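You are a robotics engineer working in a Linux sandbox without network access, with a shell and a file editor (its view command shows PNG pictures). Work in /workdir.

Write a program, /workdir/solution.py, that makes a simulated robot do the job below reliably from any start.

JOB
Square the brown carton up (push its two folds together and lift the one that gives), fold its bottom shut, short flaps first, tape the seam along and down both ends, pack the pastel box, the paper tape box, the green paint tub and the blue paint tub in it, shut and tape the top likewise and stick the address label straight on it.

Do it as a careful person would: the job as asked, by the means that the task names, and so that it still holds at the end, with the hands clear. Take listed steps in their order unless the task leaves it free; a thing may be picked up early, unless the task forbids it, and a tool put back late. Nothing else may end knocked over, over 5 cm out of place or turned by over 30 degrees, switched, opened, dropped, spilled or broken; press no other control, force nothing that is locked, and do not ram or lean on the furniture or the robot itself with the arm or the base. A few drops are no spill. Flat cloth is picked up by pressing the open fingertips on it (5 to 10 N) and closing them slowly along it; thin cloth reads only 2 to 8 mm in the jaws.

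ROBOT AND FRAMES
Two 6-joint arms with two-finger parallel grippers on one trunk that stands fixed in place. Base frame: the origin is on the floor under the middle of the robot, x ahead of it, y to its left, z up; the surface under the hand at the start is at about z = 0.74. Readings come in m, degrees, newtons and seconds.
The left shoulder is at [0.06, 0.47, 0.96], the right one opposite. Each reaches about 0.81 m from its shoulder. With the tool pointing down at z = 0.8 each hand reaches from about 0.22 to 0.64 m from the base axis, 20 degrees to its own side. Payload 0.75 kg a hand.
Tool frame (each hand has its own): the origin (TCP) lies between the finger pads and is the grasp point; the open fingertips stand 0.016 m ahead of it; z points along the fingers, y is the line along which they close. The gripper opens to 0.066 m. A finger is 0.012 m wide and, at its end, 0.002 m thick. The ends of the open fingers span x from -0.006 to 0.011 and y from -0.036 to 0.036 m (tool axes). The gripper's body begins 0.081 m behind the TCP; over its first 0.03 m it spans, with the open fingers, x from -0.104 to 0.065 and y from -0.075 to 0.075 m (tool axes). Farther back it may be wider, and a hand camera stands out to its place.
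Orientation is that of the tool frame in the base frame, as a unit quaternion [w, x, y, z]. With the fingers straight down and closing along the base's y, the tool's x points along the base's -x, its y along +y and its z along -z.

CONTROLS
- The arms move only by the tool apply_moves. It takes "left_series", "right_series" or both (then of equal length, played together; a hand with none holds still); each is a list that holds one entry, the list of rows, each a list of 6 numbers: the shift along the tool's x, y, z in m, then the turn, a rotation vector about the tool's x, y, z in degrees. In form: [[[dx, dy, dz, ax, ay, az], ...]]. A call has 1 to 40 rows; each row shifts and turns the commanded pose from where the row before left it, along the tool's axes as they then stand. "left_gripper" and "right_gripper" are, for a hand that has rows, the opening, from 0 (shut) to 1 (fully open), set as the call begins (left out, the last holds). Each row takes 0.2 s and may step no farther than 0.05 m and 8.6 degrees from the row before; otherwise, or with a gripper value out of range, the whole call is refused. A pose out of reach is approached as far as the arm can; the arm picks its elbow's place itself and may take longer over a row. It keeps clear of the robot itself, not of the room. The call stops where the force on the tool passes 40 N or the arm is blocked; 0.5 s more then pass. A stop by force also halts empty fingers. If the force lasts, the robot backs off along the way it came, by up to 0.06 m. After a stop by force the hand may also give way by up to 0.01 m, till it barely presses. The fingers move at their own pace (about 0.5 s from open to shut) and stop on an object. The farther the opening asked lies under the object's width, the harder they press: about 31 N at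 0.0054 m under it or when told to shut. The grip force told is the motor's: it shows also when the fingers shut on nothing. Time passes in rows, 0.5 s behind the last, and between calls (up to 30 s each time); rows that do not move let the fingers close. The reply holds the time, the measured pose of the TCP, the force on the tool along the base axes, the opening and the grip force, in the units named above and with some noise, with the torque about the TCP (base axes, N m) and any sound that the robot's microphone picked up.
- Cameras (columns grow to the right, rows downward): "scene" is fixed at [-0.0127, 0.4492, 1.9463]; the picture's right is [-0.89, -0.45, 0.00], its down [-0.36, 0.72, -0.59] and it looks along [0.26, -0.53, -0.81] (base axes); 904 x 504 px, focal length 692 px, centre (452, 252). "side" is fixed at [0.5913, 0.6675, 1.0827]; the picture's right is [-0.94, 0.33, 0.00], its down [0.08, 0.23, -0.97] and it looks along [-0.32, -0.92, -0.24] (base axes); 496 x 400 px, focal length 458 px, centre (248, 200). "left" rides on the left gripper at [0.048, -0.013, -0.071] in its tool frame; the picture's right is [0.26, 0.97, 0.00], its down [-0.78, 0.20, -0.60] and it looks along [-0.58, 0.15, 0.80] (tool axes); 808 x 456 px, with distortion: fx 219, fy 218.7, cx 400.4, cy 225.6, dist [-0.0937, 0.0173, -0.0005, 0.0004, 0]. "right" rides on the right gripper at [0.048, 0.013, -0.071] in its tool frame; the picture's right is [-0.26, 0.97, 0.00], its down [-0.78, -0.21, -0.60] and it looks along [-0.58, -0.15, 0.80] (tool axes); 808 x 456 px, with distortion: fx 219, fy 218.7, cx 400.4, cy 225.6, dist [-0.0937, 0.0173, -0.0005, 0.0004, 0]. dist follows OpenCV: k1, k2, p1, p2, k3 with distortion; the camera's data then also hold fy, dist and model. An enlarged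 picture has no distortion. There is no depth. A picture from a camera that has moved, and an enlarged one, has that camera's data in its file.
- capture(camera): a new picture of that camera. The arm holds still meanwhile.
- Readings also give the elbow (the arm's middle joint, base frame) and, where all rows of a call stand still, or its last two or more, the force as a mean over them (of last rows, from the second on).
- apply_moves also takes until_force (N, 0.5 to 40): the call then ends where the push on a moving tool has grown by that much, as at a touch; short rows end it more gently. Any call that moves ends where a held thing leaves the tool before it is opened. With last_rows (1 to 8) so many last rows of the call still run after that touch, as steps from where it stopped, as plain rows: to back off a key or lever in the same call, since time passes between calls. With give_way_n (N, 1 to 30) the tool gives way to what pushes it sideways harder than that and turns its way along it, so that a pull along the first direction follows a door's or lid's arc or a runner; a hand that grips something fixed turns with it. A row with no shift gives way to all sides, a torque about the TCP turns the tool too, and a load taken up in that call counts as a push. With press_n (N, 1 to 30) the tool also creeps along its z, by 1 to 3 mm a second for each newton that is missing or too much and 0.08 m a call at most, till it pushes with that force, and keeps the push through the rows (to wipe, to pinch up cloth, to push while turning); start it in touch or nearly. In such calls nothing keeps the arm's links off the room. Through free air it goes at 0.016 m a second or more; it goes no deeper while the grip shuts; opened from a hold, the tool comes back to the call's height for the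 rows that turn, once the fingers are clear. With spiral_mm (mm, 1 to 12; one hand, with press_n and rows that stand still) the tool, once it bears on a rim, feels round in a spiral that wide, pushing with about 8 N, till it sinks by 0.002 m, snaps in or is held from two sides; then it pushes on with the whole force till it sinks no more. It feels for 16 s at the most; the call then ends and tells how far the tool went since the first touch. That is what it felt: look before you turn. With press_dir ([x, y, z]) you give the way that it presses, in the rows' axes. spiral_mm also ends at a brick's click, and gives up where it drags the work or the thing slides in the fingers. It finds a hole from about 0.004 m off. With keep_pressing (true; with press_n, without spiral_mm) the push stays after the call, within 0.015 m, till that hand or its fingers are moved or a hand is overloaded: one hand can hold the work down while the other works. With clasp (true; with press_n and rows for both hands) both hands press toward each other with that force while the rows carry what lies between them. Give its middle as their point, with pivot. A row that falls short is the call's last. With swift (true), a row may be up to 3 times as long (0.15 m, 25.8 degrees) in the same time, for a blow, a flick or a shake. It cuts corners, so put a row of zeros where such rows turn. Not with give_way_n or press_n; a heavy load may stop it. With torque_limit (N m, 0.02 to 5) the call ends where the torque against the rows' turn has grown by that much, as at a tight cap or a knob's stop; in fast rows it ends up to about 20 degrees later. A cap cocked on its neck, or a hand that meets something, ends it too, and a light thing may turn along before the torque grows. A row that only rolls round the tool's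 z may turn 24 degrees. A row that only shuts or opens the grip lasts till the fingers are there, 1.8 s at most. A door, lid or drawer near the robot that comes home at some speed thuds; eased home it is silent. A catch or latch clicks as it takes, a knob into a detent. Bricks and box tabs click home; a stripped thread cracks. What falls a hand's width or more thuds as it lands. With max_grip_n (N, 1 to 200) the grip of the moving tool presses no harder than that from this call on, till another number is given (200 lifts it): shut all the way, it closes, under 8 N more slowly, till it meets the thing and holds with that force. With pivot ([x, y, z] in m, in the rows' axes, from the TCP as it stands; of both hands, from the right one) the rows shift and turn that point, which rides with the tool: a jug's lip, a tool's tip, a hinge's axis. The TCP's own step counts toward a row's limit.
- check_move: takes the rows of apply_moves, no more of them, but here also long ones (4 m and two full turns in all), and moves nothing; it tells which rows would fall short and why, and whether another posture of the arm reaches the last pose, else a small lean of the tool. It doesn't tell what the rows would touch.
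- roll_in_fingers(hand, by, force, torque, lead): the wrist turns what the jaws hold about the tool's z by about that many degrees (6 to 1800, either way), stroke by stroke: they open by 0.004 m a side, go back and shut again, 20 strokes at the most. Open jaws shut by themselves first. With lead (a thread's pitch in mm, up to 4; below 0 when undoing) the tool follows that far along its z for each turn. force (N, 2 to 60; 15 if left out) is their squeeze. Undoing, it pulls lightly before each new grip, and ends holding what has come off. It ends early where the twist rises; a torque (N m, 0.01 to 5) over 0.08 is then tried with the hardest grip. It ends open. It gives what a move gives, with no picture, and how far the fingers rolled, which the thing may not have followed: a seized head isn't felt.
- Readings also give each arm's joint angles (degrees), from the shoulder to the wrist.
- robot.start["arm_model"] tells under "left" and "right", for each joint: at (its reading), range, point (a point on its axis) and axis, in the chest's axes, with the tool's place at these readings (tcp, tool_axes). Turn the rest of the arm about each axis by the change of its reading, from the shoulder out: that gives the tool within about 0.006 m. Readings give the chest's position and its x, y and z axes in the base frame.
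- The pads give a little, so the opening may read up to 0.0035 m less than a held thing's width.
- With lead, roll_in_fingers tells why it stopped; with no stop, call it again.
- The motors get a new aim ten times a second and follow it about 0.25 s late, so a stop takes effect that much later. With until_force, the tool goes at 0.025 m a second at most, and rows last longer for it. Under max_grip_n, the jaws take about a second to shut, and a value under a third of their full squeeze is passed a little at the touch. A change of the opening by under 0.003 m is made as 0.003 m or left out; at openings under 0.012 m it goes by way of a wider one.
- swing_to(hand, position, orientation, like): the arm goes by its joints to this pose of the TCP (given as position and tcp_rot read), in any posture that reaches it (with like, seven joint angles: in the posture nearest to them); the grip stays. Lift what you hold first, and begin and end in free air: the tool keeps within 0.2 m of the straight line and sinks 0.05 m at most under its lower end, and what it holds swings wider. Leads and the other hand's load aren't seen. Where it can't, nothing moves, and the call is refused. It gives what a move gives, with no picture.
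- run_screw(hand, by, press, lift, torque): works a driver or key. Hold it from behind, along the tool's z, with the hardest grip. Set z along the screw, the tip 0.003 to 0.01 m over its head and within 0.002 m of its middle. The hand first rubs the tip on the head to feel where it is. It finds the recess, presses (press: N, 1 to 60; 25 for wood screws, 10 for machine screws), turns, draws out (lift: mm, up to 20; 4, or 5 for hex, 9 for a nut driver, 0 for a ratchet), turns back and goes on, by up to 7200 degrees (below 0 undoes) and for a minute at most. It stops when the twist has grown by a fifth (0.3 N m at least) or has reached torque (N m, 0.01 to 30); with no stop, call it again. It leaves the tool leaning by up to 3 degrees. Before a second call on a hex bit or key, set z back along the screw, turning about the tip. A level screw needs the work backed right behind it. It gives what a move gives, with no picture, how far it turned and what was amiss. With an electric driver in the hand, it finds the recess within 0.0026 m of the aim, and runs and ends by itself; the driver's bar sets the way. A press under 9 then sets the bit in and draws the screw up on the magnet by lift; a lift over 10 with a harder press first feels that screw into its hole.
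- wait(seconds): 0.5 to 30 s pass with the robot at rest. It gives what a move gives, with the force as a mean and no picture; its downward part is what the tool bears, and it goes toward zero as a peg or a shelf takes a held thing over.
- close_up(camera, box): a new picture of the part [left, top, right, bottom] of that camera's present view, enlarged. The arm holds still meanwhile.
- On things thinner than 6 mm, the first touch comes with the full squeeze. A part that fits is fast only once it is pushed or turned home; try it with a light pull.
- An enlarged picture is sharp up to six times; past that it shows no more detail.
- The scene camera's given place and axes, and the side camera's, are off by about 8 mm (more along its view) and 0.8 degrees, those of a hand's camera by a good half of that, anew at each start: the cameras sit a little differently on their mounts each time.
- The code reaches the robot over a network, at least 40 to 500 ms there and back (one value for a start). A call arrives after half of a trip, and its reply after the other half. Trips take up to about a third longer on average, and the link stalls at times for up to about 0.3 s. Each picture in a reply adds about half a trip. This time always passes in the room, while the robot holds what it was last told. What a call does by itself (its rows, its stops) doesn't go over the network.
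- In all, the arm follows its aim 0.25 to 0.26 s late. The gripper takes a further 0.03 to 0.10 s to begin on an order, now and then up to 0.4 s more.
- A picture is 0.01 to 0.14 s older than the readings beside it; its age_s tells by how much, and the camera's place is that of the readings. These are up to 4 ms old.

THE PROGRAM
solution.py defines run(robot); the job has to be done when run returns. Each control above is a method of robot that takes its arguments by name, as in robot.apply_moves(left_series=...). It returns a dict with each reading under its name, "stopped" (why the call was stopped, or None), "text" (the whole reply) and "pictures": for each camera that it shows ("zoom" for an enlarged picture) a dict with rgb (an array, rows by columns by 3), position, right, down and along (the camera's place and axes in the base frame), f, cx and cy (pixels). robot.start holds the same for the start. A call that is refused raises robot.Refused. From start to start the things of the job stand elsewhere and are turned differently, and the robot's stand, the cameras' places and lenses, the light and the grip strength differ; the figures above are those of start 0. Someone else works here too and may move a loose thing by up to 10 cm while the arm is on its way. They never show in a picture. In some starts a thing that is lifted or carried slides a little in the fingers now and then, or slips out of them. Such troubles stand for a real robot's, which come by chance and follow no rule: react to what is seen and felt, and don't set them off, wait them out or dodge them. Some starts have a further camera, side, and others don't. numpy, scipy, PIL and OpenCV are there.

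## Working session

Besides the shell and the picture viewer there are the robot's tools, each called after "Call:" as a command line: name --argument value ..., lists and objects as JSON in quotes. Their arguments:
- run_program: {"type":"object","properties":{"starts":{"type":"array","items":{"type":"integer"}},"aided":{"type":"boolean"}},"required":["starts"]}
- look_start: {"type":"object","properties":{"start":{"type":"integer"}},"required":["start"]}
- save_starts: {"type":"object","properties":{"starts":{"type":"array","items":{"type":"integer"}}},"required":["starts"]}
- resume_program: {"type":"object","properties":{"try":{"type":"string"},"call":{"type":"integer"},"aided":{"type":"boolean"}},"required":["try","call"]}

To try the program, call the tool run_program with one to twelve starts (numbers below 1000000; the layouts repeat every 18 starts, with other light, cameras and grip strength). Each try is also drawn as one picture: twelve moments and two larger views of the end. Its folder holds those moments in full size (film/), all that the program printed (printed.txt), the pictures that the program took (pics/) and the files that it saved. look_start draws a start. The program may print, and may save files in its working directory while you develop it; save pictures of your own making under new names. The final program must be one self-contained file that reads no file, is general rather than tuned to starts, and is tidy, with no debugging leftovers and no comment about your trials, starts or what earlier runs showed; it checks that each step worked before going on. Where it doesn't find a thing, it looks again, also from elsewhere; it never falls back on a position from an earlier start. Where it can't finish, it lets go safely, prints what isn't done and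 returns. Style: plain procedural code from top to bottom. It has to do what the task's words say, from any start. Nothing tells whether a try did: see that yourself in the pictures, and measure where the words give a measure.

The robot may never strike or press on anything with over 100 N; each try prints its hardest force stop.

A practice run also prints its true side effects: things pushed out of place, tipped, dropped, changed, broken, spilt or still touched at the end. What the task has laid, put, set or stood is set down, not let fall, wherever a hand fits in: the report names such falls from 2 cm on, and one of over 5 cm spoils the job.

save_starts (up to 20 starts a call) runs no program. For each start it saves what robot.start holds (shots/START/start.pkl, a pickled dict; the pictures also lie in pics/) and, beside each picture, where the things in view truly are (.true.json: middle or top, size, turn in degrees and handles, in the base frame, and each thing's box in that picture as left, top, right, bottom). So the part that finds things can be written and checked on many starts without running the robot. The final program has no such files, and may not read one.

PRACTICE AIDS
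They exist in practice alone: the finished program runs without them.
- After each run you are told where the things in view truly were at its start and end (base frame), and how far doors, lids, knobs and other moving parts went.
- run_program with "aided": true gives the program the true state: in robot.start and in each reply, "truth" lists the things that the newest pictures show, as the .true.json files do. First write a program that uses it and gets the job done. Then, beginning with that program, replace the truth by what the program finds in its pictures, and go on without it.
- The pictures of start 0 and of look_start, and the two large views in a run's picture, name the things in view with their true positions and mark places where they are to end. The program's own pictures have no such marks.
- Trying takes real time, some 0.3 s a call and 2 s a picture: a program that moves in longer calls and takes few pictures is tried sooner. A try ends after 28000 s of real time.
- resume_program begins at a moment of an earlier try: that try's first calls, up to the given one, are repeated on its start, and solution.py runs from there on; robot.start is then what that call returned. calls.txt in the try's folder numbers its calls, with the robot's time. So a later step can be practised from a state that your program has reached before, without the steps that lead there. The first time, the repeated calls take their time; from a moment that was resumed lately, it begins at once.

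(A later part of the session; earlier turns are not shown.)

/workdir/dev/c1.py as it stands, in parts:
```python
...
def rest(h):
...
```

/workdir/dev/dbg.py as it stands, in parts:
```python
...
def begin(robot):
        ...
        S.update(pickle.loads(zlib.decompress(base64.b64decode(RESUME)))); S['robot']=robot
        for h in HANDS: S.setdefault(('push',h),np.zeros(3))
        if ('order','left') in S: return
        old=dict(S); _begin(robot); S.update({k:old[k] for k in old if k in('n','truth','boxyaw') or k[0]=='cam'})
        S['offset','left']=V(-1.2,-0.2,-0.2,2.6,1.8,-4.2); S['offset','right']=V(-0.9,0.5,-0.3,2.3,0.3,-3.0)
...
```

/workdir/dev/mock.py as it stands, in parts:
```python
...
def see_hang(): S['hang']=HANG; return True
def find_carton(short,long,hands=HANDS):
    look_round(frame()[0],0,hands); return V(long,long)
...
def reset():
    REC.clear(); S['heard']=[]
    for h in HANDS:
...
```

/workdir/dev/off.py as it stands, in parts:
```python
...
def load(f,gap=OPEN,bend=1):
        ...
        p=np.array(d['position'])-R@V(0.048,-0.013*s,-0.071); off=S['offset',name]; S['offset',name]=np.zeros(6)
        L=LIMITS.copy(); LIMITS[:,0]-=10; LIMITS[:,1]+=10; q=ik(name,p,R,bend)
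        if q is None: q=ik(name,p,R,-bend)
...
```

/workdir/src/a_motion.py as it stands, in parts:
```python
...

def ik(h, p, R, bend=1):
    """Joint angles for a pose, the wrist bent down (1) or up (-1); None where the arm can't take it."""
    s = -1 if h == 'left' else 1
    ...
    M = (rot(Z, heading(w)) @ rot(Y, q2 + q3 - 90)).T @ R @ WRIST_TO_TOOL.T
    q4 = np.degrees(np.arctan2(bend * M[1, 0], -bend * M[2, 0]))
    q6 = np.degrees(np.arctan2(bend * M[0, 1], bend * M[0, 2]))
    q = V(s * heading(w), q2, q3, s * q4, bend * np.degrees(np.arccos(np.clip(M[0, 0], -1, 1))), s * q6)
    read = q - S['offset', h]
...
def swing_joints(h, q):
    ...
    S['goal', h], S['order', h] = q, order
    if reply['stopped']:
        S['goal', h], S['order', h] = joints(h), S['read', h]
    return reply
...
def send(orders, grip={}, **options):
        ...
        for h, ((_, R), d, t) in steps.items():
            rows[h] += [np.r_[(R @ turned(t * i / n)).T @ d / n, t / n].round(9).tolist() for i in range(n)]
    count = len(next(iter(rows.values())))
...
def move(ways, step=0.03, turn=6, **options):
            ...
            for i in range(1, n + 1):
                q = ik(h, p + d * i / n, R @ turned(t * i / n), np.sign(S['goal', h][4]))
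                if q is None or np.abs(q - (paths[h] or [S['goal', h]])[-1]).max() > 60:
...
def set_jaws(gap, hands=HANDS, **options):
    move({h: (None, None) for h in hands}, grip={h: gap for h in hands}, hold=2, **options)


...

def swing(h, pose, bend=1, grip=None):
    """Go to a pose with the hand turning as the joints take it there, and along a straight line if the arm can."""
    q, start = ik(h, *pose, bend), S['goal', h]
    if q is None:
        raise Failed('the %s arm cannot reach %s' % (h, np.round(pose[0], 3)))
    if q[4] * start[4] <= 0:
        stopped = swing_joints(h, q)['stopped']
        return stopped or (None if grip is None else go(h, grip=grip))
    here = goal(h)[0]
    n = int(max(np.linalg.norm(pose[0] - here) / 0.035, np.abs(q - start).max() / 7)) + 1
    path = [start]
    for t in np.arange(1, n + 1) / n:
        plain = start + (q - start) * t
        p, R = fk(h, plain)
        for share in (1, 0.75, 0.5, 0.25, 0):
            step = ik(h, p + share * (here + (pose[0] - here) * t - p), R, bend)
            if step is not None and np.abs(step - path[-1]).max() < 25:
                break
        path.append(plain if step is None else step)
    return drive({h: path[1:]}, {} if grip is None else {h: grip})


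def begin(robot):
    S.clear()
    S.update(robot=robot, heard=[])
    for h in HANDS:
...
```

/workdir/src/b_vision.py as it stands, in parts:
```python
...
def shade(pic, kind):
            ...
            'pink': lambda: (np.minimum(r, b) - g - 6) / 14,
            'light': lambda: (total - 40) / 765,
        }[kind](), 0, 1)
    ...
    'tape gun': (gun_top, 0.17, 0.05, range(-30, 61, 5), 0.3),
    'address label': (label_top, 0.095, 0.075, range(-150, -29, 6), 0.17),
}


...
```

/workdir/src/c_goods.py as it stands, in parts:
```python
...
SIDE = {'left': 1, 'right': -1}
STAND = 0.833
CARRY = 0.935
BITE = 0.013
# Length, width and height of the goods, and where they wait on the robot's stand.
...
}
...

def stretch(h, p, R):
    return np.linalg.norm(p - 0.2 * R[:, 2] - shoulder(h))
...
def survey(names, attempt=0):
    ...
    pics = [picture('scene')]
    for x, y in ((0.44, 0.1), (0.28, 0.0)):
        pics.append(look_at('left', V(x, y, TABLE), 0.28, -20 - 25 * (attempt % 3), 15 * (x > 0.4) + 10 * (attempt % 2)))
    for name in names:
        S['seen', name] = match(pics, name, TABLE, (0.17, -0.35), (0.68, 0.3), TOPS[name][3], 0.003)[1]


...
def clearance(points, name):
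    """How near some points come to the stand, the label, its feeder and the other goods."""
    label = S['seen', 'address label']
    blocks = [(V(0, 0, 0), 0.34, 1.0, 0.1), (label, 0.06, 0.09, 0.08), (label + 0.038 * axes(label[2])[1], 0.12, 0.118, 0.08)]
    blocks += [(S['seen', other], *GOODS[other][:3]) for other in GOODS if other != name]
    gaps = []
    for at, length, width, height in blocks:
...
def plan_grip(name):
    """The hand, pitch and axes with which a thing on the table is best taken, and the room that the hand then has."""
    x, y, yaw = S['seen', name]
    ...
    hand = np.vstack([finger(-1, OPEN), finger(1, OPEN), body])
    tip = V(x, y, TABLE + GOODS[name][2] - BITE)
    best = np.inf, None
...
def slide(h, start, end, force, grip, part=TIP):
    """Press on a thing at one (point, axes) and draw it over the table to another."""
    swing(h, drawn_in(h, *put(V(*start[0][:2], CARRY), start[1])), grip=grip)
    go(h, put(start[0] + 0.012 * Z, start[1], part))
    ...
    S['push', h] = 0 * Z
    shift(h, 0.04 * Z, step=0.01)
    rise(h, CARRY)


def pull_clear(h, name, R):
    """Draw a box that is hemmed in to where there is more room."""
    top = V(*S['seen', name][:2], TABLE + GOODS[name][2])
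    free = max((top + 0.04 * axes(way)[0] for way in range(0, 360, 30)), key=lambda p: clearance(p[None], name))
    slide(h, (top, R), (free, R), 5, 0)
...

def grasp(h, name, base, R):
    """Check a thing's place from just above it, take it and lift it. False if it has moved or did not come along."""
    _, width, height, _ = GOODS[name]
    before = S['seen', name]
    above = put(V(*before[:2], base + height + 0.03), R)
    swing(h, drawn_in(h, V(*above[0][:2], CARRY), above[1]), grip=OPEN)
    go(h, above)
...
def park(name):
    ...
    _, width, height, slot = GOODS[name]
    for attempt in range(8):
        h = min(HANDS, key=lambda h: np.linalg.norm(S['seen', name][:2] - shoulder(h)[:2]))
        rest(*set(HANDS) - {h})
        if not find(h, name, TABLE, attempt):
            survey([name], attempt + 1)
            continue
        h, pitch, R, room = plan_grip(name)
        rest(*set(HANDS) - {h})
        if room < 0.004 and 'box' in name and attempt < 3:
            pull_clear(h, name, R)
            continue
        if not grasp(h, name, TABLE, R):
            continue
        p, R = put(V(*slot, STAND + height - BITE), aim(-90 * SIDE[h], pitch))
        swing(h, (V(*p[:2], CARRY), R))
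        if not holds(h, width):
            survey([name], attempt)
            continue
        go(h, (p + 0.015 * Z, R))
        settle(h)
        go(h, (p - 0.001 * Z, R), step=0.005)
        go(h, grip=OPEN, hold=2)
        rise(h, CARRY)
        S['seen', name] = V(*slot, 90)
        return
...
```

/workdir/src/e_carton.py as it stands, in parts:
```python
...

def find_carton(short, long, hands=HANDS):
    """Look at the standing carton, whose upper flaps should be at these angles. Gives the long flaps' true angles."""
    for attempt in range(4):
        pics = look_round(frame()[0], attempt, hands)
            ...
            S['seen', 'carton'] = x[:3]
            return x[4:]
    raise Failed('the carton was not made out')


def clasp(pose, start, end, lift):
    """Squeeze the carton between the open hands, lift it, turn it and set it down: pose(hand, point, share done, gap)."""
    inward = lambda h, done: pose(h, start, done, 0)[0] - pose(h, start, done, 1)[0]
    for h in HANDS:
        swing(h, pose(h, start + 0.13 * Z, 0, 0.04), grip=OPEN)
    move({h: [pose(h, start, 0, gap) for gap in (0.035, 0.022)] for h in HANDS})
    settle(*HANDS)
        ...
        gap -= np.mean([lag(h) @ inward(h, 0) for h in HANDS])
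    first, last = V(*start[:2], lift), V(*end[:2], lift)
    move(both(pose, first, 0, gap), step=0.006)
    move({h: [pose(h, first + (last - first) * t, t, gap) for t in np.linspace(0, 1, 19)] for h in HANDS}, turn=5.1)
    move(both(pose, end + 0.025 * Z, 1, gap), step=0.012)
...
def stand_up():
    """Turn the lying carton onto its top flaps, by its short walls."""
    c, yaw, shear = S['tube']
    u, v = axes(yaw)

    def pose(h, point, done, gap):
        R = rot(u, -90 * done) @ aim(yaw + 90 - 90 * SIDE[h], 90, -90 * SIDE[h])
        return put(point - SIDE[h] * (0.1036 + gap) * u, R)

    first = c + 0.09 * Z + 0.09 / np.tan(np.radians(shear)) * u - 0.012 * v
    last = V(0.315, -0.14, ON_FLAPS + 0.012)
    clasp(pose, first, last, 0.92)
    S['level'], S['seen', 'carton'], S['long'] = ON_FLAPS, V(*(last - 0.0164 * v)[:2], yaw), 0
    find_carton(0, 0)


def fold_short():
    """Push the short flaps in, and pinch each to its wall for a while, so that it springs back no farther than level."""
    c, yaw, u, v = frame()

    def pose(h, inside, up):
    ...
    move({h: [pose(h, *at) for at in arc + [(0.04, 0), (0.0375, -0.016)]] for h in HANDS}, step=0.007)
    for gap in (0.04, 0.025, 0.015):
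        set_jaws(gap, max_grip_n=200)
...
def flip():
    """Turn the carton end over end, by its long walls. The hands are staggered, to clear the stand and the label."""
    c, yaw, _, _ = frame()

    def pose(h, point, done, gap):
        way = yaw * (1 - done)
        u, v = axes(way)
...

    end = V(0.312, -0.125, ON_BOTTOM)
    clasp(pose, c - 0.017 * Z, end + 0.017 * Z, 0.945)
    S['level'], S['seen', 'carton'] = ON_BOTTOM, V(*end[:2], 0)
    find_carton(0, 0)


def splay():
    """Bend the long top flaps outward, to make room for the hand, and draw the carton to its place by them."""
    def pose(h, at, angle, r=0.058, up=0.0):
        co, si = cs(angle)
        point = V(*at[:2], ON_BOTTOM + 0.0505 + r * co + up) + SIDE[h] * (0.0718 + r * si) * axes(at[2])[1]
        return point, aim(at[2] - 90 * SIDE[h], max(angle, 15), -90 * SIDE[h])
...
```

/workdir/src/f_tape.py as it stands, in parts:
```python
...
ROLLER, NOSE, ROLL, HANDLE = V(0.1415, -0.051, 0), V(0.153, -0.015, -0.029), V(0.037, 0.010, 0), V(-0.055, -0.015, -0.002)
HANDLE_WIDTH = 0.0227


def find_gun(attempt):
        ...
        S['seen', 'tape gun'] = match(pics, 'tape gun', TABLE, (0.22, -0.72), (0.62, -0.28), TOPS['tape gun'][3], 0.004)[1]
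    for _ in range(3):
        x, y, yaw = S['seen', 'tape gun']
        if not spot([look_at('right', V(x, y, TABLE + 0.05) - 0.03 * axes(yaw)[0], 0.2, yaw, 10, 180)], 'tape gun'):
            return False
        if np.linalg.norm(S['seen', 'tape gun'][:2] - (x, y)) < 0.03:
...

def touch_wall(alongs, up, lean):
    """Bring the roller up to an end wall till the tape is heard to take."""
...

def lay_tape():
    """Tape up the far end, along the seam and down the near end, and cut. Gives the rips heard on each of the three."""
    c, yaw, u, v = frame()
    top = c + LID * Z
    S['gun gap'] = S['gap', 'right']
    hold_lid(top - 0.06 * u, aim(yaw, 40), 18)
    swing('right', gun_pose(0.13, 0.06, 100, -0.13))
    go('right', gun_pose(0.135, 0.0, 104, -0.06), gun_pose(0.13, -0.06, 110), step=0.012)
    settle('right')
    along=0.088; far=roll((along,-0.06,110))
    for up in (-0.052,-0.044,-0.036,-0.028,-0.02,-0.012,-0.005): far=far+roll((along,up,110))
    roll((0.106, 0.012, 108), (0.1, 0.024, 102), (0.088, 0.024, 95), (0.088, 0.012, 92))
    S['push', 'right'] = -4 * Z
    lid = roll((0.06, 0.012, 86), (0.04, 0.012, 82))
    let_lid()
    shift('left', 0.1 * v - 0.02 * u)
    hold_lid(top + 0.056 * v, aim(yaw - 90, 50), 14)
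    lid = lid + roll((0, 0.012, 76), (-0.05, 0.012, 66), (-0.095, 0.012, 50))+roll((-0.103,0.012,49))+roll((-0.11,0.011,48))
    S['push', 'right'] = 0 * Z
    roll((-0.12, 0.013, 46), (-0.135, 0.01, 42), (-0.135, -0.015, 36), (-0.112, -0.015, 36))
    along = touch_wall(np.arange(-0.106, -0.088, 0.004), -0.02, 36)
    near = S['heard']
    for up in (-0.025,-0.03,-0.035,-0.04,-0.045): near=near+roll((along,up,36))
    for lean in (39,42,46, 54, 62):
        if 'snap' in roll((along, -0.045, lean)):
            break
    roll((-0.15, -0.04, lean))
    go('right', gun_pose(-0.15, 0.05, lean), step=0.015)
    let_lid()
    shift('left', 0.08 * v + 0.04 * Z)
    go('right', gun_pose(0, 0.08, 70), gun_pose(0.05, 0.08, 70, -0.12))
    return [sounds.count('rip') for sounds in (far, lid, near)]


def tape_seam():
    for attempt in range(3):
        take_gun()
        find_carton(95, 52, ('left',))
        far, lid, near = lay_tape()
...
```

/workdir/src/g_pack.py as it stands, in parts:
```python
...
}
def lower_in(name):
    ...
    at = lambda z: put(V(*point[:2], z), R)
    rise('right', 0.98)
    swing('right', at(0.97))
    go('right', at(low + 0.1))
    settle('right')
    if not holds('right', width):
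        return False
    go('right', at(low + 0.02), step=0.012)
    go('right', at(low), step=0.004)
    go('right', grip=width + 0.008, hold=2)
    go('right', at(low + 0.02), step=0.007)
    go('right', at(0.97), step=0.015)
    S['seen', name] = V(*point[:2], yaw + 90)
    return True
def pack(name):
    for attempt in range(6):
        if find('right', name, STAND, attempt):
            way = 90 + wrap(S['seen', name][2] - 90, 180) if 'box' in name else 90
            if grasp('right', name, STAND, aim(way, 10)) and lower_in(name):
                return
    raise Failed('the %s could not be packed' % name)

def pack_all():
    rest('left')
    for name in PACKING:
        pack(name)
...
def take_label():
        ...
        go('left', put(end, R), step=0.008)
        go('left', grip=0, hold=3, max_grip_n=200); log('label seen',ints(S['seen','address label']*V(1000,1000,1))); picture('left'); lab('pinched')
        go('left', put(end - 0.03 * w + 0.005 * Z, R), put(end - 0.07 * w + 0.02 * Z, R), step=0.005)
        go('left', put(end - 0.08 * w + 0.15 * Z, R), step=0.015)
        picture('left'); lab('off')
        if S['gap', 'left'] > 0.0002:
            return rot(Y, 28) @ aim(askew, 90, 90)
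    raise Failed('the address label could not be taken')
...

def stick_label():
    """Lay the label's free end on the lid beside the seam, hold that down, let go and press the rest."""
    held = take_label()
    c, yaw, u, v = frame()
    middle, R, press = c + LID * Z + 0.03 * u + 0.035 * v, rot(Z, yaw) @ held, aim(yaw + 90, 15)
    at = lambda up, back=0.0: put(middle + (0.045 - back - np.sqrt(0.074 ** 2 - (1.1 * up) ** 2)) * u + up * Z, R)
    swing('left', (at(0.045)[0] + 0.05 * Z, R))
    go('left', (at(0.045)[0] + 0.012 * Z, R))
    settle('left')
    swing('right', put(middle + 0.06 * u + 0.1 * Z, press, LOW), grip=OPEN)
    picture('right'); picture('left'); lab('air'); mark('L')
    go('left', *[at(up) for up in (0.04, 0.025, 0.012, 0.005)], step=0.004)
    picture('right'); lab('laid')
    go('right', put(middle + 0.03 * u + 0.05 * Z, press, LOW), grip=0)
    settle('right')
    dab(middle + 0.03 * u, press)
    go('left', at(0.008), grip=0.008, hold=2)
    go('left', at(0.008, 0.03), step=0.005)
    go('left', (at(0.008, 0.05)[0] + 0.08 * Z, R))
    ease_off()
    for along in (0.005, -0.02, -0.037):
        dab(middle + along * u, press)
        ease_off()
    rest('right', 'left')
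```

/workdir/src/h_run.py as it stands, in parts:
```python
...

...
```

View /workdir/pics/a.png

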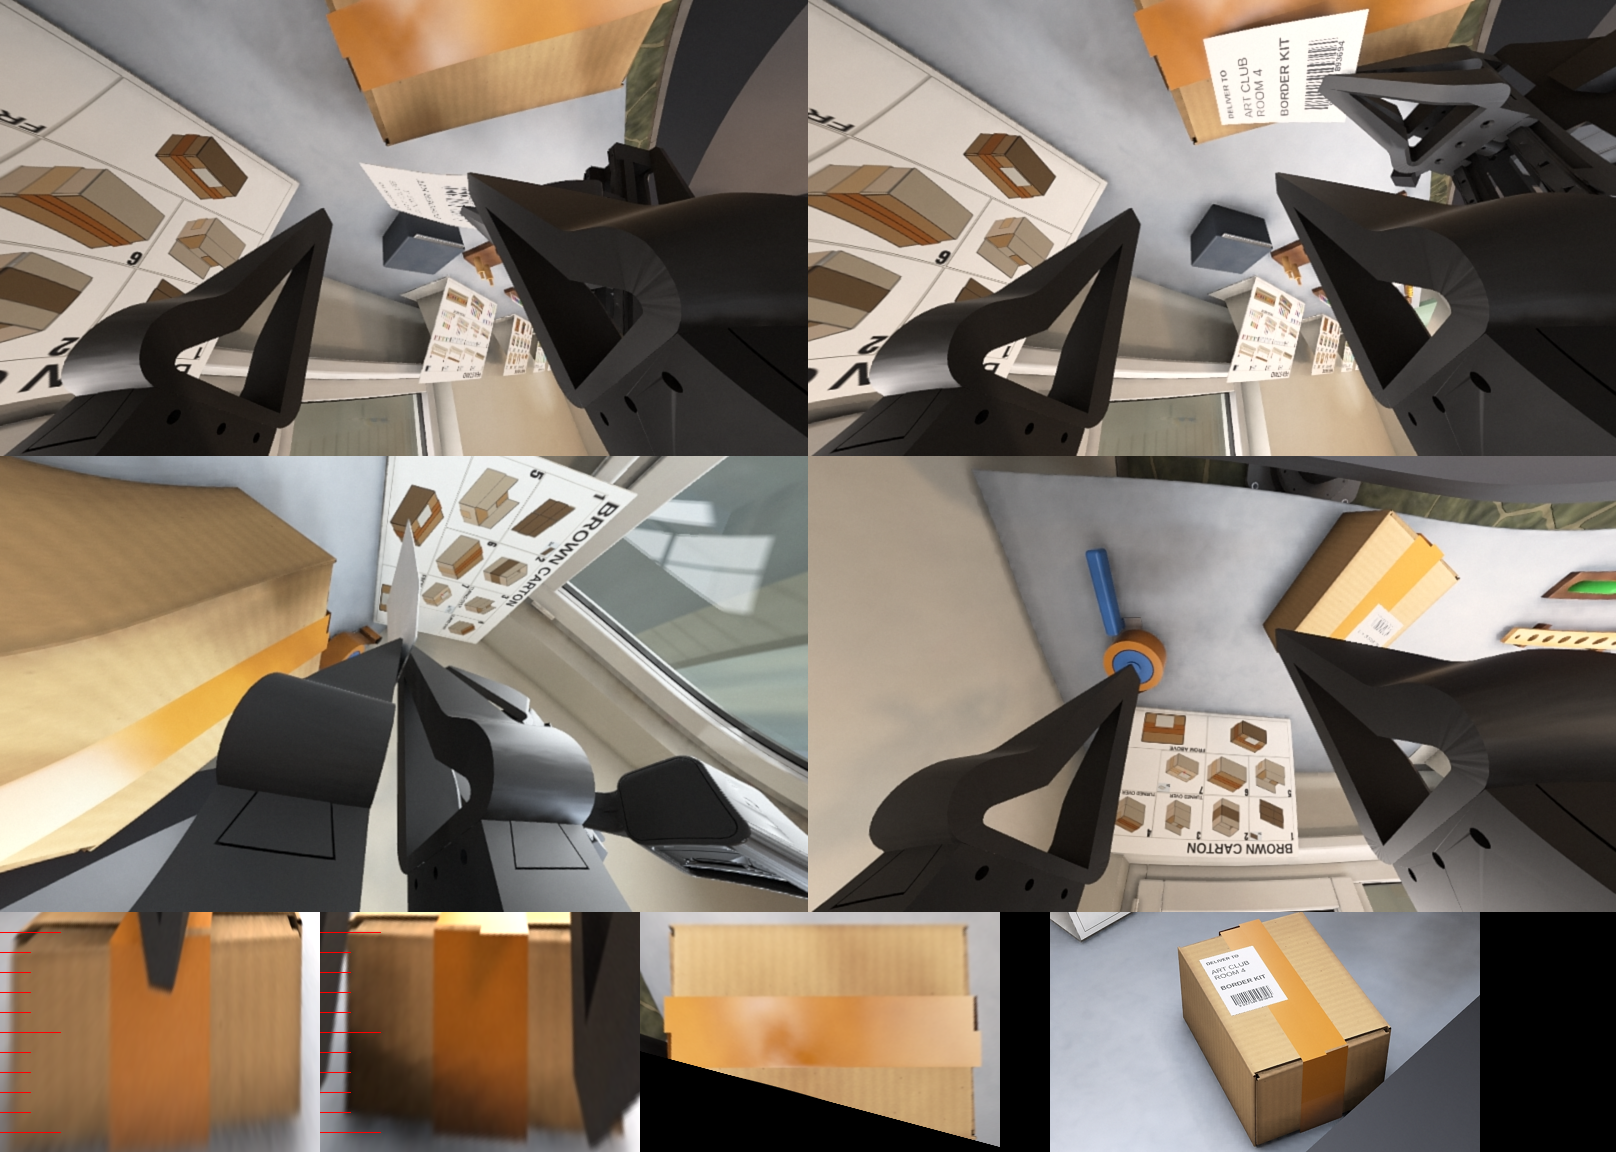

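```bash
cd /workdir; python3 - <<'E'
def sub(f,*pairs):
    s=open(f).read()
    for a,b in pairs:
        assert s.count(a)==1,(f,a,s.count(a)); s=s.replace(a,b)
    open(f,'w').write(s)
sub('src/a_motion.py',
("""    move({h: (None, None) for h in hands}, grip={h: gap for h in hands}, hold=2, **options)
""","""    for _ in range(3):
        if not move({h: (None, None) for h in hands}, grip={h: gap for h in hands}, hold=2, **options):
            return
"""),
("""def swing(h, pose, bend=1, grip=None):
    \"\"\"Go to a pose with the hand turning as the joints take it there, and along a straight line if the arm can.\"\"\"
    q, start = ik(h, *pose, bend), S['goal', h]
    if q is None:
        raise Failed('the %s arm cannot reach %s' % (h, np.round(pose[0], 3)))
    if q[4] * start[4] <= 0:
        stopped = swing_joints(h, q)['stopped']
        return stopped or (None if grip is None else go(h, grip=grip))
    here = goal(h)[0]
    n = int(max(np.linalg.norm(pose[0] - here) / 0.035, np.abs(q - start).max() / 7)) + 1
    path = [start]
    for t in np.arange(1, n + 1) / n:
        plain = start + (q - start) * t
        p, R = fk(h, plain)
        for share in (1, 0.75, 0.5, 0.25, 0):
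            step = ik(h, p + share * (here + (pose[0] - here) * t - p), R, bend)
            if step is not None and np.abs(step - path[-1]).max() < 25:
                break
        path.append(plain if step is None else step)
    return drive({h: path[1:]}, {} if grip is None else {h: grip})
""","""def swing_path(h, q, over):
    \"\"\"Joint angles that turn the hand as a move by the joints would, but keep it on a line, or a bow over it, if the arm can.\"\"\"
    start, here, there = S['goal', h], goal(h)[0], fk(h, q)[0]
    n = int(max((np.linalg.norm(there - here) + 2 * over) / 0.035, np.abs(q - start).max() / 7)) + 1
    path = [start]
    for t in np.arange(1, n + 1) / n:
        plain = start + (q - start) * t
        p, R = fk(h, plain)
        for share in (1, 0.75, 0.5, 0.25, 0):
            step = ik(h, p + share * (here + (there - here) * t + over * np.sqrt(4 * t * (1 - t)) * Z - p), R)
            if step is not None and np.abs(step - path[-1]).max() < 25:
                break
        path.append(plain if step is None else step)
    return path[1:]


def swing(h, pose, grip=None):
    \"\"\"Go to a pose through free air; if the hand is stopped on the way, try a higher one.\"\"\"
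    q = ik(h, *pose)
    if q is None:
        raise Failed('the %s arm cannot reach %s' % (h, np.round(pose[0], 3)))
    for over in (0, 0.04, 0.08):
        if not drive({h: swing_path(h, q, over)}, {} if grip is None else {h: grip}):
            return
    raise Failed('the %s arm is held up on its way to %s' % (h, np.round(pose[0], 3)))
"""),
("""def ik(h, p, R, bend=1):
    \"\"\"Joint angles for a pose, the wrist bent down (1) or up (-1); None where the arm can't take it.\"\"\"""",
"""def ik(h, p, R):
    \"\"\"Joint angles for a pose, with the elbow up and the wrist bent down; None where the arm can't take it.\"\"\""""),
("np.arctan2(bend * M[1, 0], -bend * M[2, 0])","np.arctan2(M[1, 0], -M[2, 0])"),
("np.arctan2(bend * M[0, 1], bend * M[0, 2])","np.arctan2(M[0, 1], M[0, 2])"),
("s * q4, bend * np.degrees","s * q4, np.degrees"),
("R @ turned(t * i / n), np.sign(S['goal', h][4]))","R @ turned(t * i / n))"),
("S.update(robot=robot, heard=[])","S.update(robot=robot, heard=[], taken={})"),
("        if reply['stopped']:\n            wait(0.5)","        if reply['stopped']:\n            wait(0.5)"),
)
sub('src/e_carton.py',
("(0.04, 0.025, 0.015):","(0.04, 0.025, 0.017, 0.0125):"),
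("""def find_carton(short, long, hands=HANDS):
    \"\"\"Look at the standing carton, whose upper flaps should be at these angles. Gives the long flaps' true angles.\"\"\"
""","""def see_carton(short, long, hands=HANDS):
    \"\"\"Look at the standing carton, whose upper flaps should be at these angles. Gives the long flaps' true angles.\"\"\"
"""),
("""            return x[4:]
    raise Failed('the carton was not made out')
""","""            return x[4:]
    return None


def find_carton(short, long, hands=HANDS):
    found = see_carton(short, long, hands)
    if found is None:
        raise Failed('the carton was not made out')
    return found
"""),
("""    first, last = V(*start[:2], lift), V(*end[:2], lift)
""","""    first, last = V(*start[:2], lift), V(*end[:2], lift)
    S['taken'] = both(goal)
"""),
("""    for h in HANDS:
        S['push', h] = 0 * Z
    move({h: [pose(h, end + up""","""    S['push', 'left'], S['push', 'right'], S['taken'] = 0 * Z, 0 * Z, {}
    move({h: [pose(h, end + up"""),
("""    c, yaw, shear = S['tube']
    u, v = axes(yaw)

    def pose(h, point, done, gap):
        R = rot(u, -90 * done) @ aim(yaw + 90 - 90 * SIDE[h], 90, -90 * SIDE[h])
        return put(point - SIDE[h] * (0.1036 + gap) * u, R)

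    first = c + 0.09 * Z + 0.09 / np.tan(np.radians(shear)) * u - 0.012 * v
    last = V(0.315, -0.14, ON_FLAPS + 0.012)
    clasp(pose, first, last, 0.92)
    S['level'], S['seen', 'carton'], S['long'] = ON_FLAPS, V(*(last - 0.0164 * v)[:2], yaw), 0
    find_carton(0, 0)
""","""    def pose(h, point, done, gap):
        R = rot(u, -90 * done) @ aim(yaw + 90 - 90 * SIDE[h], 90, -90 * SIDE[h])
        return put(point - SIDE[h] * (0.1036 + gap) * u, R)

    for attempt in range(3):
        c, yaw, shear = S['tube']
        u, v = axes(yaw)
        last = V(0.315, -0.14, ON_FLAPS + 0.012)
        clasp(pose, c + 0.09 * Z + 0.09 / np.tan(np.radians(shear)) * u - 0.012 * v, last, 0.92)
        S['level'], S['seen', 'carton'], S['long'] = ON_FLAPS, V(*(last - 0.0164 * v)[:2], yaw), 0
        if see_carton(0, 0) is not None:
            return
        S['tube'] = find_lying([80, 50])
    raise Failed('the carton did not stand')
"""),
("""    c, yaw, _, _ = frame()

    def pose(h, point, done, gap):
        way = yaw""","""    def pose(h, point, done, gap):
        way = yaw"""),
("""    end = V(0.312, -0.125, ON_BOTTOM)
    clasp(pose, c - 0.017 * Z, end + 0.017 * Z, 0.945)
    S['level'], S['seen', 'carton'] = ON_BOTTOM, V(*end[:2], 0)
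    find_carton(0, 0)
""","""    end = V(0.312, -0.125, ON_BOTTOM)
    for attempt in range(3):
        c, yaw, _, _ = frame()
        clasp(pose, c - 0.017 * Z, end + 0.017 * Z, 0.945)
        S['level'], S['seen', 'carton'] = ON_BOTTOM, V(*end[:2], 0)
        if see_carton(0, 0) is not None:
            return
        S['level'] = ON_FLAPS
        find_carton(95, 90)
    raise Failed('the carton did not turn over')
"""),
)
s=open('src/f_tape.py').read()
a,b=s.index('def touch_wall'),s.index('def tape_seam')
s=s[:a]+'''def lay_tape():
    """Tape up the far end, along the seam and down the near end, and cut. Gives the rips heard on each of the three."""
    c, yaw, u, v = frame()
    top, gap = c + LID * Z, S['gap', 'right']
    hold_lid(top - 0.06 * u, aim(yaw, 40), 18)
    swing('right', gun_pose(0.13, 0.06, 100, -0.13))
    go('right', gun_pose(0.135, 0.0, 104, -0.06), gun_pose(0.13, -TAIL, 110), step=0.012)
    settle('right')
    for along in (0.088, 0.082, 0.076):
        far = roll((along + 0.012, -TAIL, 110), (along, -TAIL, 110), (along, -0.025, 110))
        if 'rip' in far:
            break
    roll((along + 0.002, -0.005, 110), (0.106, 0.012, 108), (0.1, 0.024, 102), (0.088, 0.024, 95), (0.088, 0.012, 92))
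    S['push', 'right'] = -5 * Z
    lid = roll((0.06, 0.012, 86), (0.04, 0.012, 82))
    let_lid()
    shift('left', 0.1 * v - 0.02 * u)
    hold_lid(top + 0.056 * v, aim(yaw - 90, 50), 14)
    lid = lid + roll((0, 0.012, 76), (-0.05, 0.012, 66), (-0.095, 0.012, 50), (-0.108, 0.011, 48))
    S['push', 'right'] = 0 * Z
    roll((-0.12, 0.013, 46), (-0.135, 0.01, 42), (-0.135, -0.015, 36), (-0.112, -0.015, 36))
    for along in np.arange(-0.106, -0.085, 0.004):
        near = roll((along, -0.018, 36))
        if 'rip' in near or S['gap', 'right'] > gap + 0.0008:
            break
    near = near + roll((along + 0.001, -0.03, 36), (along + 0.001, -TAIL, 36))
    for lean in (44, 52, 60):
        if roll((along, -TAIL, lean))[-1:] == ['snap']:
            break
    roll((-0.15, -0.04, lean))
    go('right', gun_pose(-0.15, 0.05, lean), step=0.015)
    let_lid()
    shift('left', 0.08 * v + 0.04 * Z)
    go('right', gun_pose(0, 0.08, 70), gun_pose(0.05, 0.08, 70, -0.12))
    return [sounds.count('rip') for sounds in (far, lid, near)]


'''+s[b:]
s=s.replace("HANDLE_WIDTH = 0.0227\n","HANDLE_WIDTH = 0.0227\nTAIL = 0.05\n").replace("def tape_seam():\n","def tape_seam():\n    S.pop('gun home', None)\n")
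open('src/f_tape.py','w').write(s)
s=open('src/g_pack.py').read()
s=s.replace("; log('label seen',ints(S['seen','address label']*V(1000,1000,1))); picture('left'); lab('pinched')","").replace("        picture('left'); lab('off')\n","")
s=s.replace("return rot(Y, 28) @ aim(askew, 90, 90)","return rot(Y, 35) @ aim(askew, 90, 90)")
s=s[:s.index('def stick_label')]+'''def stick_label():
    """Lay the label's free end on the lid beside the seam, hold that down, let go and press the rest."""
    rest('right')
    held = take_label()
    find_carton(95, 90, ('right',))
    c, yaw, u, v = frame()
    middle, R, press = c + LID * Z + 0.02 * u + 0.036 * v, rot(Z, yaw) @ held, aim(yaw + 90, 15)
    at = lambda up, back=0.0: put(middle + (0.045 - back - np.sqrt(0.074 ** 2 - (1.05 * up) ** 2)) * u + up * Z, R)
    swing('left', (at(0.052)[0] + 0.05 * Z, R))
    go('left', (at(0.052)[0] + 0.012 * Z, R))
    settle('left')
    go('left', *[at(up) for up in (0.05, 0.042, 0.035, 0.028)], step=0.004)
    swing('right', put(middle + 0.03 * u + 0.08 * Z, press, LOW), grip=0)
    settle('right')
    dab(middle + 0.03 * u, press)
    go('left', grip=0.008, hold=2)
    go('left', at(0.032, 0.03), step=0.005)
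    go('left', (at(0.032, 0.06)[0] + 0.06 * Z, R))
    ease_off()
    for along in (0.012, -0.005, -0.022, -0.037):
        dab(middle + along * u, press)
        ease_off()
    rest('right', 'left')
    S['seen', 'stuck label'] = V(*middle[:2], yaw)
    if not any(find('right', 'stuck label', c[2] + LID, attempt) for attempt in range(3)):
        raise Failed('the label is not seen on the lid')
    if abs(wrap(S['seen', 'stuck label'][2] - yaw, 180)) > 8:
        raise Failed('the label sits askew')
'''
open('src/g_pack.py','w').write(s)
sub('src/b_vision.py',
("""            'light': lambda""","""            'pale': lambda: 1.2 - (r - b) / total / 0.12,
            'light': lambda"""),
("""range(-150, -29, 6), 0.17),
""","""range(-150, -29, 6), 0.17),
    'stuck label': (lambda x, y: [patch('pale', oblong(x, y, 0.09, 0.06), 0.006)], 0.065, 0.0, range(0, 180, 6), 0.25),
"""))
E
cat >> src/h_run.py <<'E'


def let_go():
    """Put back whatever is held and take the hands away."""
    S['push', 'left'] = S['push', 'right'] = 0 * Z
    if S['load', 'right']:
        rise('right', 1.2)
        lay_gun()
    if S['taken']:
        move({h: [drawn_in(h, V(*p[:2], goal(h)[0][2]), R), (p, R)] for h, (p, R) in S['taken'].items()}, step=0.01)
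    set_jaws(OPEN)
    rest('right', 'left')


def run(robot):
    begin(robot)
    for k, (_, step) in enumerate(STEPS):
        try:
            step()
        except (Failed, robot.Refused) as reason:
            print('Stopped, as %s. Not done: %s.' % (reason, '; '.join(name for name, _ in STEPS[k:])))
            break
    try:
        let_go()
    except (Failed, robot.Refused) as reason:
        print('The hands are not clear, as %s.' % reason)
E
grep -n "bend" src/*.py dev/mock.py dev/dbg.py
```

```text
(no output)
```

```bash
cd /workdir; cat > dev/sub.py <<'E'
def sub(f,*pairs):
    s=open(f).read()
    for a,b in pairs:
        assert s.count(a)==1,(f,a,s.count(a)); s=s.replace(a,b)
    open(f,'w').write(s)
E
python3 - <<'E'
exec(open('dev/sub.py').read())
sub('src/c_goods.py',
("STAND = 0.833\nCARRY = 0.935\n","STAND, STAND_EDGE = 0.833, 0.17\n"),
("""def stretch(h, p, R):""","""def base_of(name):
    return STAND if S['seen', name][0] < STAND_EDGE else TABLE


def carry_height():
    return 0.98 if ('seen', 'carton') in S else 0.935


def stretch(h, p, R):"""),
("""    \"\"\"Find the rough places of things on the left half of the table.\"\"\"""","""    \"\"\"Find the rough places of things on the table or the stand.\"\"\""""),
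("""    for x, y in ((0.44, 0.1), (0.28, 0.0)):
        pics.append(look_at('left', V(x, y, TABLE), 0.28, -20 - 25 * (attempt % 3), 15 * (x > 0.4) + 10 * (attempt % 2)))
    for name in names:
        S['seen', name] = match(pics, name, TABLE, (0.17, -0.35), (0.68, 0.3), TOPS[name][3], 0.003)[1]
""","""    areas = [(TABLE, (STAND_EDGE, -0.35), (0.68, 0.3))] + [(STAND, (-0.12, -0.3), (STAND_EDGE, 0.25))] * (attempt > 0)
    for x, y in [(0.44, 0.1), (0.28, 0.0)] + [(0.33, -0.13), (0.1, 0.0)] * (attempt > 0):
        pics.append(look_at('left', V(x, y, TABLE), 0.28, -20 - 25 * (attempt % 3), 15 * (x > 0.4) + 10 * (attempt % 2)))
    for name in names:
        S['seen', name] = max((match(pics, name, *area, TOPS[name][3], 0.003) for area in areas), key=lambda found: found[0])[1]
"""),
("""    \"\"\"How near some points come to the stand, the label, its feeder and the other goods.\"\"\"
    label = S['seen', 'address label']
    blocks = [(V(0, 0, 0), 0.34, 1.0, 0.1), (label, 0.06, 0.09, 0.08), (label + 0.038 * axes(label[2])[1], 0.12, 0.118, 0.08)]
    blocks += [(S['seen', other], *GOODS[other][:3]) for other in GOODS if other != name]
""","""    \"\"\"How near some points come to the stand, the label, its feeder, the standing carton and the other goods.\"\"\"
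    label = S['seen', 'address label']
    blocks = [(V(0, 0, 0), 2 * STAND_EDGE, 1.0, STAND - TABLE), (label, 0.06, 0.09, 0.08), (label + 0.038 * axes(label[2])[1], 0.12, 0.118, 0.08)]
    blocks += [(S['seen', other], *GOODS[other][:2], GOODS[other][2] + base_of(other) - TABLE) for other in GOODS if other != name]
    if ('seen', 'carton') in S:
        blocks += [(S['seen', 'carton'], 0.21, 0.15, 0.175), (S['seen', 'carton'], 0.2, 0.25, 0.15)]
"""),
("""with which a thing on the table is best taken""","""with which a thing is best taken"""),
("tip = V(x, y, TABLE + GOODS[name][2] - BITE)","tip = V(x, y, base_of(name) + GOODS[name][2] - BITE)"),
("*put(V(*start[0][:2], CARRY), start[1])","*put(V(*start[0][:2], carry_height()), start[1])"),
("""    shift(h, 0.04 * Z, step=0.01)
    rise(h, CARRY)""","""    shift(h, 0.04 * Z, step=0.01)
    rise(h, carry_height())"""),
("top = V(*S['seen', name][:2], TABLE + GOODS[name][2])","top = V(*S['seen', name][:2], base_of(name) + GOODS[name][2])"),
("""def grasp(h, name, base, R):""","""def grasp(h, name, R):"""),
("""    before = S['seen', name]
""","""    before, base = S['seen', name], base_of(name)
"""),
("V(*above[0][:2], CARRY)","V(*above[0][:2], carry_height())"),
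("""                rise(h, CARRY)
                if holds(h, width):
                    return True
        go(h, grip=OPEN, hold=1)
    rise(h, CARRY)
    return False
""","""                rise(h, carry_height())
                if holds(h, width):
                    S['taken'] = {h: (p, R)}
                    return True
        go(h, grip=OPEN, hold=1)
    rise(h, carry_height())
    return False


def release(h, gap):
    go(h, grip=gap, hold=2)
    S['taken'] = {}
"""),
("if not find(h, name, TABLE, attempt):","if not find(h, name, base_of(name), attempt):"),
("if not grasp(h, name, TABLE, R):","if not grasp(h, name, R):"),
("""        swing(h, (V(*p[:2], CARRY), R))
        if not holds(h, width):
            survey([name], attempt)
            continue
        go(h, (p + 0.015 * Z, R))
        settle(h)
        go(h, (p - 0.001 * Z, R), step=0.005)
        go(h, grip=OPEN, hold=2)
        rise(h, CARRY)
""","""        swing(h, drawn_in(h, V(*p[:2], carry_height()), R))
        if not holds(h, width):
            release(h, OPEN)
            survey([name], attempt + 1)
            continue
        go(h, (p + 0.015 * Z, R))
        settle(h)
        go(h, (p - 0.001 * Z, R), step=0.005)
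        release(h, OPEN)
        rise(h, carry_height())
"""))
sub('src/g_pack.py',
("""    rise('right', 0.98)
    swing('right', at(0.97))
    go('right', at(low + 0.1))
    settle('right')
    if not holds('right', width):
        return False
    go('right', at(low + 0.02), step=0.012)
    go('right', at(low), step=0.004)
    go('right', grip=width + 0.008, hold=2)
""","""    swing('right', at(0.97))
    go('right', at(low + 0.1))
    settle('right')
    if not holds('right', width):
        release('right', width + 0.008)
        go('right', at(0.97))
        return False
    go('right', at(low + 0.02), step=0.012)
    go('right', at(low), step=0.004)
    release('right', width + 0.008)
"""),
("""    for attempt in range(6):
        if find('right', name, STAND, attempt):
            way = 90 + wrap(S['seen', name][2] - 90, 180) if 'box' in name else 90
            if grasp('right', name, STAND, aim(way, 10)) and lower_in(name):
                return
""","""    for attempt in range(8):
        rest('left')
        c, _, u, v = frame()
        if not find('right', name, base_of(name), attempt):
            survey([name], attempt + 1)
        elif oblong(*(S['seen', name][:2] - c[:2]) @ np.c_[u, v][:2], 0.2, 0.14) < 0:
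            return
        elif base_of(name) == TABLE:
            park(name)
        else:
            way = 90 + wrap(S['seen', name][2] - 90, 180) if 'box' in name else 90
            if grasp('right', name, aim(way, 10)) and lower_in(name):
                return
"""),
("""    rest('left')
    for name in PACKING:""","""    for name in PACKING:"""))
s=open('dev/dbg.py').read()
s+='''
def inbox(name):
    c,yaw,u,v=frame(); t=S['truth'].get(name); old=S['seen',name]
    if t: log('       in box',name,ints(rot(Z,-yaw)@(V(*t['centre'])-V(*c[:2],TABLE))*1000),'yaw %d'%wrap(t['yaw']-yaw-90,180),'tilt',t['tilt'])
'''
open('dev/dbg.py','w').write(s)
open('dev/full.py','w').write('''traced('see_carton','lay_tape','see_hang','fold_long','find_lying')
def loud(name,bad):
    g=globals()[name]
    def w(*a,**k):
        r=g(*a,**k)
        if bad(r): log('%4d'%S['n'],'!!',name,[x for x in a if isinstance(x,(str,int))],r); tell_of(*[x for x in a if isinstance(x,str) and len(x)>6]) if any(isinstance(x,str) and len(x)>6 for x in a) else 0
        return r
    globals()[name]=w
for _n in('grasp','find','lower_in','find_gun'): loud(_n,lambda r:not r)
after('fold_short',lambda r:tell('short'))
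after('fold_long',lambda r,*a:tell('long'))
after('push_folds',lambda r,*a:tell('pushed'))
after('lay_tape',lambda r:(tell('taped'),inhand()))
after('lay_gun',lambda r:tell_of('gun'))
after('lower_in',lambda r,n:inbox(n))
after('take_label',lambda r:lab('off'))
after('see_hang',lambda r:overlay('g') if not r else 0)
after('see_carton',lambda r,*a:overlay('c') if S['fit'][1]<0.56 else 0)
def staged(k,f):
    def g():
        if k<S.get('step',0): return
        log('==',k,STEPS[k][0]); f(); S['step']=k+1
        if k>1: tell()
        mark('%d'%(k+1))
        if k in(5,8,11): peek('scene',frame()[0],0.22)
    return g
STEPS=[(n,staged(k,globals()[f.__name__])) for k,(n,f) in enumerate(STEPS)]
_b2=begin
def begin(robot): _b2(robot); S['mute']=True; S.setdefault('taken',{})
def print(*a): builtins.print(*a); log(*a)
_run=run
@guarded
def run(robot):
    _run(robot)
    if 'level' in S: lab('end'); tell_of('paint','pastel','paper')
''')
sub('dev/mock.py',("def find_carton(short,long,hands=HANDS):","def see_carton(short,long,hands=HANDS):"),("S['heard']=[]","S['heard']=[]; S['taken']={}"))
E
sed -i "s/, *bend=1):/):/; s/q=ik(name,p,R,bend)/q=ik(name,p,R)/; /if q is None: q=ik(name,p,R,-bend)/d" dev/off.py
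python3 dev/t21.py 2>&1 | cut -c1-170 | grep -v ^find_carton
```

```text
[  0.31  -0.12 -15.  ] [  0.342  -0.13  -27.   ]
push_folds     l str 443 lim q2 23 q5 22 jump 10 z 738 l11 10 l13 17 | r str 373 lim q3 35 q5 35 jump 7 z 745 gun -6
stand_up       l str 468 lim q2 19 q5 28 jump 10 z 755 kit 7 l11 11 | r str 301 lim q2 25 q5 60 jump 8 z 754 gun 0
fold_short     l str 557 lim q2 34 q5 44 jump 6 z 870 | r str 382 lim q3 39 q5 46 jump 6 z 870
bring_carton   l str 394 lim q3 67 q5 39 jump 4 z 1022 | r str 453 lim q3 39 q5 60 jump 10 z 933
fold_long      l str 508 lim q2 34 q5 42 jump 6 z 910 | r str 299 lim q3 31 q5 30 jump 8 z 910
take_gun       r str 368 lim q6 25 q5 20 jump 7 z 749 WALL -658
lay_tape       l str 581 lim q2 26 q5 42 jump 12 z 911 | r str 571 lim q5 30 q5 49 jump 7 z 955 WALL -652 pole 144
lay_gun        r str 423 lim q6 23 q5 19 jump 7 z 749 WALL -661
flip           l str 470 lim q2 20 q5 26 jump 9 z 752 l11 12 l13 16 | r str 287 lim q3 23 q5 48 jump 8 z 753
splay          l str 565 lim q2 22 q5 26 jump 20 z 787 | r str 387 lim q3 22 q5 23 jump 11 z 787
pack           l str 392 lim q5 38 q5 31 jump 6 z 979 | r str 566 lim q5 31 q5 34 jump 13 z 750 stand 4
pack           r str 570 lim q5 29 q5 35 jump 9 z 757 stand 14
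pack           r str 498 lim q2 39 q5 44 jump 6 z 798
pack           r str 489 lim q5 40 q5 39 jump 6 z 798
fold_short     l str 564 lim q2 22 q5 28 jump 6 z 801 stand 12 | r str 568 lim q5 28 q5 49 jump 12 z 801
fold_long      l str 562 lim q2 14 q5 31 jump 6 z 841 | r str 249 lim q6 13 q5 22 jump 15 z 841
take_gun       r str 368 lim q6 25 q5 20 jump 7 z 749 WALL -658
lay_tape       l str 568 lim q2 17 q5 29 jump 8 z 842 | r str 517 lim q6 36 q5 39 jump 7 z 911 WALL -653 pole 133
lay_gun        r str 402 lim q6 23 q5 19 jump 7 z 749 WALL -661
label 0        l str 570 lim q2 21 q5 15 jump 11 z 777 f 2 box 3 | r str 535 lim q3 30 q5 43 jump 8 z 843 box 5
label 1        l str 521 lim q2 28 q5 12 jump 13 z 777 f 2 box 15 | r str 535 lim q3 30 q5 43 jump 8 z 843 box 5
label 2        l str 586 lim q2 13 q5 12 jump 13 z 777 f 2 | r str 535 lim q3 30 q5 43 jump 8 z 843 box 5
label 3        l str 544 lim q4 18 q5 31 jump 10 z 780 kit -6 pil -3 f 6 | r str 535 lim q3 30 q5 43 jump 8 z 843 box 5
label 4        l str 542 lim q2 25 q5 15 jump 11 z 777 f 2 box 15 | r str 535 lim q3 30 q5 43 jump 8 z 843 box 5
label 5        l str 498 lim q2 29 q5 20 jump 9 z 779 kit -7 pil 15 f 3 | r str 535 lim q3 30 q5 43 jump 8 z 843 box 5
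label 6        l str 529 lim q2 26 q5 18 jump 10 z 778 kit 14 f 2 | r str 535 lim q3 30 q5 43 jump 8 z 843 box 5
label 7        l str 572 lim q2 20 q5 12 jump 13 z 777 f 2 box 17 | r str 535 lim q3 30 q5 43 jump 8 z 843 box 5
label 8        l str 565 lim q4 15 q5 29 jump 11 z 778 kit -8 pil 2 f 5 | r str 535 lim q3 30 q5 43 jump 8 z 843 box 5
label 9        l str 538 lim q2 26 q5 16 jump 10 z 778 kit 0 pil 0 f 2 | r str 535 lim q3 30 q5 43 jump 8 z 843 box 5
label 10       l str 585 lim q2 17 q5 12 jump 13 z 777 f 2 | r str 535 lim q3 30 q5 43 jump 8 z 843 box 5
label 11       l str 526 lim q2 27 q5 12 jump 13 z 777 f 2 box 10 | r str 535 lim q3 30 q5 43 jump 8 z 843 box 5
label 12       l str 504 lim q2 29 q5 25 jump 9 z 779 kit 12 f 3 | r str 535 lim q3 30 q5 43 jump 8 z 843 box 5
label 13       l str 533 lim q2 27 q5 31 jump 9 z 781 kit 13 f 5 | r str 535 lim q3 30 q5 43 jump 8 z 843 box 5
label 14       l str 552 lim q2 23 q5 23 jump 10 z 779 f 3 | r str 535 lim q3 30 q5 43 jump 8 z 843 box 5
label 15       l str 588 lim q2 18 q5 12 jump 13 z 777 f 2 box 7 | r str 535 lim q3 30 q5 43 jump 8 z 843 box 5
label 16       l str 527 lim q2 27 q5 12 jump 13 z 777 f 2 | r str 535 lim q3 30 q5 43 jump 8 z 843 box 5
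label 17       l str 589 lim q2 16 q5 12 jump 14 z 777 f 2 box 10 | r str 535 lim q3 30 q5 43 jump 8 z 843 box 5
```

```bash
cd /workdir
python3 dev/mk.py full
```

```text
(no output)
```

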